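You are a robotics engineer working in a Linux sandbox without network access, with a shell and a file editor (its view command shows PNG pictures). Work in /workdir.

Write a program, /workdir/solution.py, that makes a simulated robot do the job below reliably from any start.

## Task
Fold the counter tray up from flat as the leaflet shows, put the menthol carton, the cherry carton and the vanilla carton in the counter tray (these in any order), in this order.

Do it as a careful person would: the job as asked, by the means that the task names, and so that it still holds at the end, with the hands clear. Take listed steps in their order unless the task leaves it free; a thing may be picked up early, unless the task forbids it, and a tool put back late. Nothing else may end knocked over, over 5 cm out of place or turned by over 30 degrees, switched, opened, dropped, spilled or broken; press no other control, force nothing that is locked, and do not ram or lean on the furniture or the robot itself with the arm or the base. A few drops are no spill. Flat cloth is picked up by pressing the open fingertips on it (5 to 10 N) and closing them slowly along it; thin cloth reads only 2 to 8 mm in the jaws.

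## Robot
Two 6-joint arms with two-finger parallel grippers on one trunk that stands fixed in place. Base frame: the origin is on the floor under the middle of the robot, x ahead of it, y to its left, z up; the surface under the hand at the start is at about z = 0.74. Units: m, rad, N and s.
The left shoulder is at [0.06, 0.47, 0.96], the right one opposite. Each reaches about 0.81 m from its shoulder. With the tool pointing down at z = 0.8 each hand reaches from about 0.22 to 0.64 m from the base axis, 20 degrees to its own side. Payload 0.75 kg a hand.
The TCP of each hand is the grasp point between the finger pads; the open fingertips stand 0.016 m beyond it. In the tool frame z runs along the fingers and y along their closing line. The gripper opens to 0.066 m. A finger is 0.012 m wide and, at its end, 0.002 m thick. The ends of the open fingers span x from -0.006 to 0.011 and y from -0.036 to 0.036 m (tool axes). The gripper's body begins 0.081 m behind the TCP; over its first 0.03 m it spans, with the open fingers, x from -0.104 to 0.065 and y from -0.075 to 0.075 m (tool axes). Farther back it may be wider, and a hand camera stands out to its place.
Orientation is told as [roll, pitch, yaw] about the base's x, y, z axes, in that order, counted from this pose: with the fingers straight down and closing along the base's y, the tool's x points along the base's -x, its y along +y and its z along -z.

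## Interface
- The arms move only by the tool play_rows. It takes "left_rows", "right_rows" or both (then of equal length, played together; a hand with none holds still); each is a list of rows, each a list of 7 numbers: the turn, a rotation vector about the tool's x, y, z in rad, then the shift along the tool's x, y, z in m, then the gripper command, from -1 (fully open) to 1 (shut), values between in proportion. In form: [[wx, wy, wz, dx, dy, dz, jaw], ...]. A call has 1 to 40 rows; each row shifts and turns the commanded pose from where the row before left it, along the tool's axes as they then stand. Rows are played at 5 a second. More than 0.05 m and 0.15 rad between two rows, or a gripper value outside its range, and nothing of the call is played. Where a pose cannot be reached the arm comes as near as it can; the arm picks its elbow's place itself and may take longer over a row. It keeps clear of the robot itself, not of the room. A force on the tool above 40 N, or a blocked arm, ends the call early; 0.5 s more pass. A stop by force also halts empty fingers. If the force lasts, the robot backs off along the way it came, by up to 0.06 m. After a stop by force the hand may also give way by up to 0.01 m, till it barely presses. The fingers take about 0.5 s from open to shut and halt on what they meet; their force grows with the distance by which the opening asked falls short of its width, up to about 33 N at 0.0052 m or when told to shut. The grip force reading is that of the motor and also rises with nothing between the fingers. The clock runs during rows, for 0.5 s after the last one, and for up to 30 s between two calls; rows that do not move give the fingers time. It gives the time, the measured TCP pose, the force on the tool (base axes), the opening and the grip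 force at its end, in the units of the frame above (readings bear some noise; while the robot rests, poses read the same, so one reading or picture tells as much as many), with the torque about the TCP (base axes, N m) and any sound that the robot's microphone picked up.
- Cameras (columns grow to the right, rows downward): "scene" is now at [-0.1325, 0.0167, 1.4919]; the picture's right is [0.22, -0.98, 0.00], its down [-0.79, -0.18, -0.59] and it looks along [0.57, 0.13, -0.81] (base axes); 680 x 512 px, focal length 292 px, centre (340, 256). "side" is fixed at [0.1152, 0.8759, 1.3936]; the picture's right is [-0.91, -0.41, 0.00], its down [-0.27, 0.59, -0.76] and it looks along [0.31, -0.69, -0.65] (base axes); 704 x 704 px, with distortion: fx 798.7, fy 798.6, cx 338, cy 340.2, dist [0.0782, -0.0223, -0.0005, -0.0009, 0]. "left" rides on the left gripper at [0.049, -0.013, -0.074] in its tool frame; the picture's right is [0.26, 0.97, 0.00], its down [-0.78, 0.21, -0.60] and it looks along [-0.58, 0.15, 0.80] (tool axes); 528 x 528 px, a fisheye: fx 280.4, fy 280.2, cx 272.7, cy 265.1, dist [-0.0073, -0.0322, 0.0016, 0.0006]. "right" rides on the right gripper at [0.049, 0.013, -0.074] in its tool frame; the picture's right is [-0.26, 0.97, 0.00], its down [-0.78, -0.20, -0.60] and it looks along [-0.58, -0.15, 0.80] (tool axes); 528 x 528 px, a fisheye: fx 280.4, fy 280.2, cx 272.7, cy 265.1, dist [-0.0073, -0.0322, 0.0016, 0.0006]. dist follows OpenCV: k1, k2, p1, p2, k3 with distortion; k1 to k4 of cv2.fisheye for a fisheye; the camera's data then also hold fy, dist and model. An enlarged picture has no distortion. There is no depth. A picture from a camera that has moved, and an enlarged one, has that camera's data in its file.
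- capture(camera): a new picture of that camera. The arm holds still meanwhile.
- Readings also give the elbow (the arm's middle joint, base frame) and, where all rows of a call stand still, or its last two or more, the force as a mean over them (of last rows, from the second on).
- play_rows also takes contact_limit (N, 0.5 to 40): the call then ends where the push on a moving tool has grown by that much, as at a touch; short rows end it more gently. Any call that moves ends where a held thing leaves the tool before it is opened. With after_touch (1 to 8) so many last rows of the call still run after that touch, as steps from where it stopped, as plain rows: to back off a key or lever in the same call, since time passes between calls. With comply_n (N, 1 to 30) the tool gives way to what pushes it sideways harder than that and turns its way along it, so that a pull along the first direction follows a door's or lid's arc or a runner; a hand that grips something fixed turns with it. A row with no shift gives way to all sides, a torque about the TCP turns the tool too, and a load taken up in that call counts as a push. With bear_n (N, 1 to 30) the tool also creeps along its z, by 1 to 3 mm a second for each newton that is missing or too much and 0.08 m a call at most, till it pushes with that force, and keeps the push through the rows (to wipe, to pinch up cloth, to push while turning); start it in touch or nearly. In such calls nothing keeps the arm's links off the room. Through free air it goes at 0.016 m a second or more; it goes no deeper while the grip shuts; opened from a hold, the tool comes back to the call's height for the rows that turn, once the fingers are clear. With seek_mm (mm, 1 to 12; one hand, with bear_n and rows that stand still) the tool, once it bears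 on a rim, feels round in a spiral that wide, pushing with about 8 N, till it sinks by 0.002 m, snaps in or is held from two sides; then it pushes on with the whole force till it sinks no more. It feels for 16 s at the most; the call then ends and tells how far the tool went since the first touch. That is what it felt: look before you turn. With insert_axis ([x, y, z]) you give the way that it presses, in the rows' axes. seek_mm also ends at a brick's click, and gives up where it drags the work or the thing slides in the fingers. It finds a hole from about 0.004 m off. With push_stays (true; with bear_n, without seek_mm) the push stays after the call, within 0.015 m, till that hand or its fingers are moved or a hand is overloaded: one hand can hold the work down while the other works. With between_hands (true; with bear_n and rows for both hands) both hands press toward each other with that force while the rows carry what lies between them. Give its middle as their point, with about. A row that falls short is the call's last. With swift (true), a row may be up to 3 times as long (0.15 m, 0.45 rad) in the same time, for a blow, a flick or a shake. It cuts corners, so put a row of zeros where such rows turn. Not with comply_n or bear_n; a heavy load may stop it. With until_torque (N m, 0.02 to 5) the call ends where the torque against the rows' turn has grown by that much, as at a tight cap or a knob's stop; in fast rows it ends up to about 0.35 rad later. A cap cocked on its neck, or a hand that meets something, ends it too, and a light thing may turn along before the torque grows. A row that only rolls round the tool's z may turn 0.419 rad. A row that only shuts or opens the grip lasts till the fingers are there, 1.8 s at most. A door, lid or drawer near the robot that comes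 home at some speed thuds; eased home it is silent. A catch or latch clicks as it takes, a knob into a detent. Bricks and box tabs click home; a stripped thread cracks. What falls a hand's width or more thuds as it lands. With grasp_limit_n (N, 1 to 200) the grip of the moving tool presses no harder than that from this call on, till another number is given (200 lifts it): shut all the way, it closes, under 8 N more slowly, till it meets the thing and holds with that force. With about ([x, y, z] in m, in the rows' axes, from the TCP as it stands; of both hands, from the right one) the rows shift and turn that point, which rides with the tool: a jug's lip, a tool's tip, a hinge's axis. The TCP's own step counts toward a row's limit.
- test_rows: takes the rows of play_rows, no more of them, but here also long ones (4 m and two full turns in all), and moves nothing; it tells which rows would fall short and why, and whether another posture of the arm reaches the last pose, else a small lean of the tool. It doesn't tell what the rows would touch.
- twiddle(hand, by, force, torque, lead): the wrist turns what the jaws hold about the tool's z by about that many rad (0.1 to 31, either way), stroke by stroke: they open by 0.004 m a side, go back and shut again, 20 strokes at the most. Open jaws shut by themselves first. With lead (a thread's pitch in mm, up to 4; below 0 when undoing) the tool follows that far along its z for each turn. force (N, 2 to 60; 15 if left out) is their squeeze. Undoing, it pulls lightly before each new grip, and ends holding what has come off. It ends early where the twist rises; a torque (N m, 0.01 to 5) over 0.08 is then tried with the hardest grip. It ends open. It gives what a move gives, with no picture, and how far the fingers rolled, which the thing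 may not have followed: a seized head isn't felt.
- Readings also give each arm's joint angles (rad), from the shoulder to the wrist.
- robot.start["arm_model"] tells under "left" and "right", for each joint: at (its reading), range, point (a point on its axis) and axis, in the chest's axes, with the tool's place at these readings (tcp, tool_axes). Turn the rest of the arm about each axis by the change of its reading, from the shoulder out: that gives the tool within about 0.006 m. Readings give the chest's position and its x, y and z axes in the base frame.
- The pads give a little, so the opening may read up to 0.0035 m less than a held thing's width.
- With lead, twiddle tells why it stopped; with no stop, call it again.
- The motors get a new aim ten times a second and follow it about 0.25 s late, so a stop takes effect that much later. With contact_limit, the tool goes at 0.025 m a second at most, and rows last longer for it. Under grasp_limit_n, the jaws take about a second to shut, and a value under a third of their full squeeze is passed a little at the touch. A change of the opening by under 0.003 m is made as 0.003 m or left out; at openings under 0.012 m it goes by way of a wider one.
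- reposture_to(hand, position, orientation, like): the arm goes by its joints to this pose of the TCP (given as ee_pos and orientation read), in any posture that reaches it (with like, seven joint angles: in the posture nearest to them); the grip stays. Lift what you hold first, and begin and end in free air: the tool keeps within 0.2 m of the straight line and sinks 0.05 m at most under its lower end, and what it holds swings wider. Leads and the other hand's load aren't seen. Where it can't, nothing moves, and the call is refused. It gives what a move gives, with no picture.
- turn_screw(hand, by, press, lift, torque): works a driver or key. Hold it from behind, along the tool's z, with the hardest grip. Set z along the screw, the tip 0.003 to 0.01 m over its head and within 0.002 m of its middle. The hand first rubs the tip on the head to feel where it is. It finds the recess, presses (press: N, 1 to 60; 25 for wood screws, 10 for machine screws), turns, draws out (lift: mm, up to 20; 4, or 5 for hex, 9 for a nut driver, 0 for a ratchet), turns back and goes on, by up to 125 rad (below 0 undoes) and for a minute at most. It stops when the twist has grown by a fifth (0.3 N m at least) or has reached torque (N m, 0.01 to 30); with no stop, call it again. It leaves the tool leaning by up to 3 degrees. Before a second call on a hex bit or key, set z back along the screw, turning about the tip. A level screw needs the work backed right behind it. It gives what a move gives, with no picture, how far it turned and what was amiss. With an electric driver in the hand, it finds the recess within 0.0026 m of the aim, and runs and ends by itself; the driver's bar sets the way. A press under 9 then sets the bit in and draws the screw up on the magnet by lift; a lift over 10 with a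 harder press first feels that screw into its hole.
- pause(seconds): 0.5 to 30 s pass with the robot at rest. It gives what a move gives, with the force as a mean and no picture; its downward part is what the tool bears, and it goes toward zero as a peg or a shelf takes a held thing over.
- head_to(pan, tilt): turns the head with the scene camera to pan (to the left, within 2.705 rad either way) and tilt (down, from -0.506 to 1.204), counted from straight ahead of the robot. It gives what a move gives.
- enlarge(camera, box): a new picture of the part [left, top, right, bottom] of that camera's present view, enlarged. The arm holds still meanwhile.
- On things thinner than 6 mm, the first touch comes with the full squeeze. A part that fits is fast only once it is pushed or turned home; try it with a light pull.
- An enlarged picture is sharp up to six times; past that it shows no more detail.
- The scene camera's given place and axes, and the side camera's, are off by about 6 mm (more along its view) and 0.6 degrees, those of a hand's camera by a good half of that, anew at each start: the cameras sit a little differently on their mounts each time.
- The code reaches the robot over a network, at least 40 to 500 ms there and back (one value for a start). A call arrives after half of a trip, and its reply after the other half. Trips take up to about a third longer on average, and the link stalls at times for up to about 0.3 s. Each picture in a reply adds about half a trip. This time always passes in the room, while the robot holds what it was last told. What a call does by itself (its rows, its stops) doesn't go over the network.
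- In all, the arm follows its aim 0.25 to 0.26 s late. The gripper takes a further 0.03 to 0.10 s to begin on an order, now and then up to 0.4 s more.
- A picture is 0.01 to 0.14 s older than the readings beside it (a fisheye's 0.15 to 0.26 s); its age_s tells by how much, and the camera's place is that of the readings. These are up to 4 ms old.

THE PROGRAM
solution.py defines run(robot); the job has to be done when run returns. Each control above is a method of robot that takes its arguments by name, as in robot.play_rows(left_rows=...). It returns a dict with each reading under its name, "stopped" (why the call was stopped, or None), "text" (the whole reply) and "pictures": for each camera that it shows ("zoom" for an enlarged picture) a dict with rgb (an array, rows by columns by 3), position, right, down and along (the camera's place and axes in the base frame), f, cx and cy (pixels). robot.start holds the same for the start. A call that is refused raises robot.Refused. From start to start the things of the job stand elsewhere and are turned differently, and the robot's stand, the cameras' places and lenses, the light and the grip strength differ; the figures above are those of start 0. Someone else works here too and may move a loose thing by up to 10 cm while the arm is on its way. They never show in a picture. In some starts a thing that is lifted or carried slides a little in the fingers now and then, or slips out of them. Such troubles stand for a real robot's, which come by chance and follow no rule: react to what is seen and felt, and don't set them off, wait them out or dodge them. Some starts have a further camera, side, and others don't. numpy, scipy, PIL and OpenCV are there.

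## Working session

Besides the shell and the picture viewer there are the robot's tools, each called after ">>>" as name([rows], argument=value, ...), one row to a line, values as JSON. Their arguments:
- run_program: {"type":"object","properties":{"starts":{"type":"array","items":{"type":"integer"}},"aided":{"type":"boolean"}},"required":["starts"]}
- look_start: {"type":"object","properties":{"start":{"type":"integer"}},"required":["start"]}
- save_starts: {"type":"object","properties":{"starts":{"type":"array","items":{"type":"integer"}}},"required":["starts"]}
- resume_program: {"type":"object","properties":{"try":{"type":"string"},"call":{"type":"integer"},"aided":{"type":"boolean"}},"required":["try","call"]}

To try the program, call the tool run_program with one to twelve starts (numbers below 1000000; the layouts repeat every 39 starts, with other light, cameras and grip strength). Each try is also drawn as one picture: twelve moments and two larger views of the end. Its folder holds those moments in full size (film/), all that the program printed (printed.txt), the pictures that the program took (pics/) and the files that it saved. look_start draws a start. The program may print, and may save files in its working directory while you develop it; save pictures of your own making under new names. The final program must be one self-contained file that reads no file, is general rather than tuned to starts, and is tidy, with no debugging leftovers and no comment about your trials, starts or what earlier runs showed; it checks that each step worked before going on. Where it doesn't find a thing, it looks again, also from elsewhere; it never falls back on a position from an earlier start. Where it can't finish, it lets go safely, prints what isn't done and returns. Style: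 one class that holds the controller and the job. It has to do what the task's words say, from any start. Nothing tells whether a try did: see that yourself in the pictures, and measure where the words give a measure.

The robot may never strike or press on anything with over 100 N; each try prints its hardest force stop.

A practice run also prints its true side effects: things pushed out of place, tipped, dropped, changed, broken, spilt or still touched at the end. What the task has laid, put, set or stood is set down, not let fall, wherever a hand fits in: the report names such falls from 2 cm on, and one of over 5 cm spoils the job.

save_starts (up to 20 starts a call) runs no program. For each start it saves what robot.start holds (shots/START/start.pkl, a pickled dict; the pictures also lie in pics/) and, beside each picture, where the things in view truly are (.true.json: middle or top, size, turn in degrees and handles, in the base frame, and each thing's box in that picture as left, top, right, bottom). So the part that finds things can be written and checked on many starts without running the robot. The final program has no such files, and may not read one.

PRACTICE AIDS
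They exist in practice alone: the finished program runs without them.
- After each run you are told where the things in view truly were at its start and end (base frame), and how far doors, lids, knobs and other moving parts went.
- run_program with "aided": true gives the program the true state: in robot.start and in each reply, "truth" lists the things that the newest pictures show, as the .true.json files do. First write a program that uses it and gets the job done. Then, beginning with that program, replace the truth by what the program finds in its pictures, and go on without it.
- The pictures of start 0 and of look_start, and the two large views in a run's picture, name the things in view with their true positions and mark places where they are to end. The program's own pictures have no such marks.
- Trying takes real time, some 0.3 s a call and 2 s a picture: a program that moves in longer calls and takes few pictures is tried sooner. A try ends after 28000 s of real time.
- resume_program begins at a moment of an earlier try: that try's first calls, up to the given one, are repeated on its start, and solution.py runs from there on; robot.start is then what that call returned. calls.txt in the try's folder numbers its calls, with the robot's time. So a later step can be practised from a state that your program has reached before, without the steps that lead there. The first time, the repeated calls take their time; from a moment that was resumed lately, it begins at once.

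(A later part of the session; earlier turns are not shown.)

View /workdir/v/ends.png

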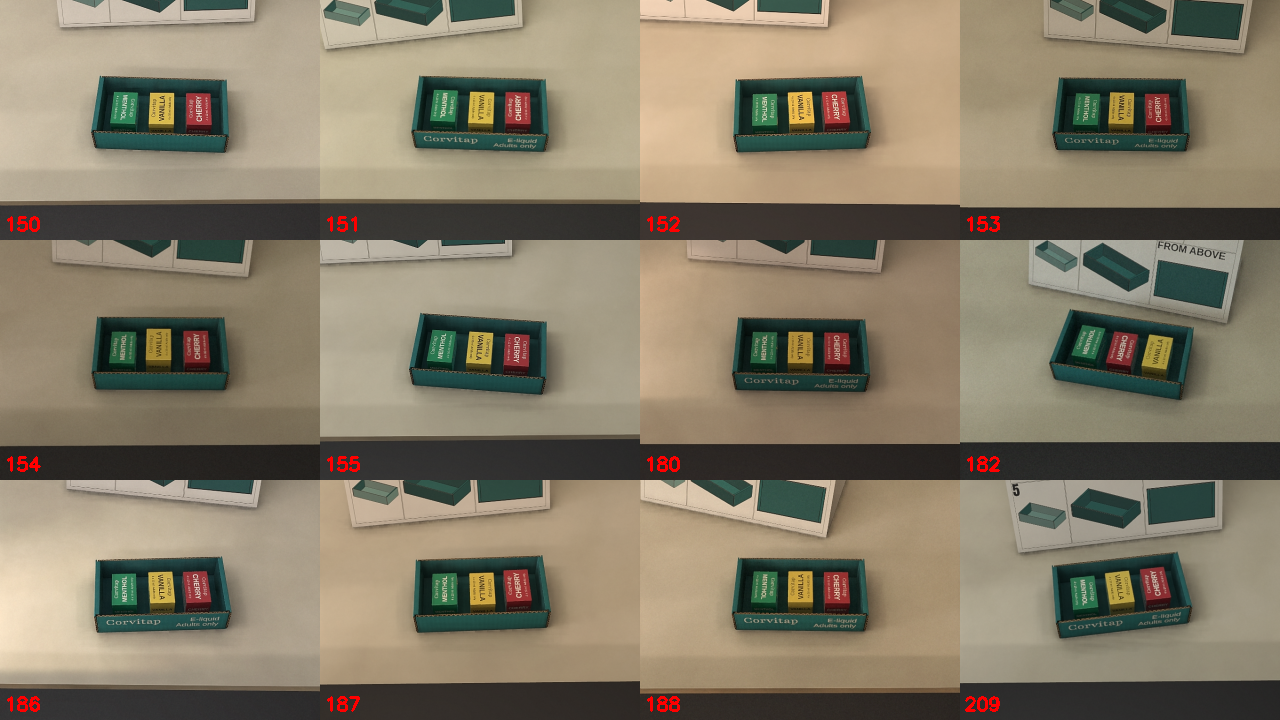

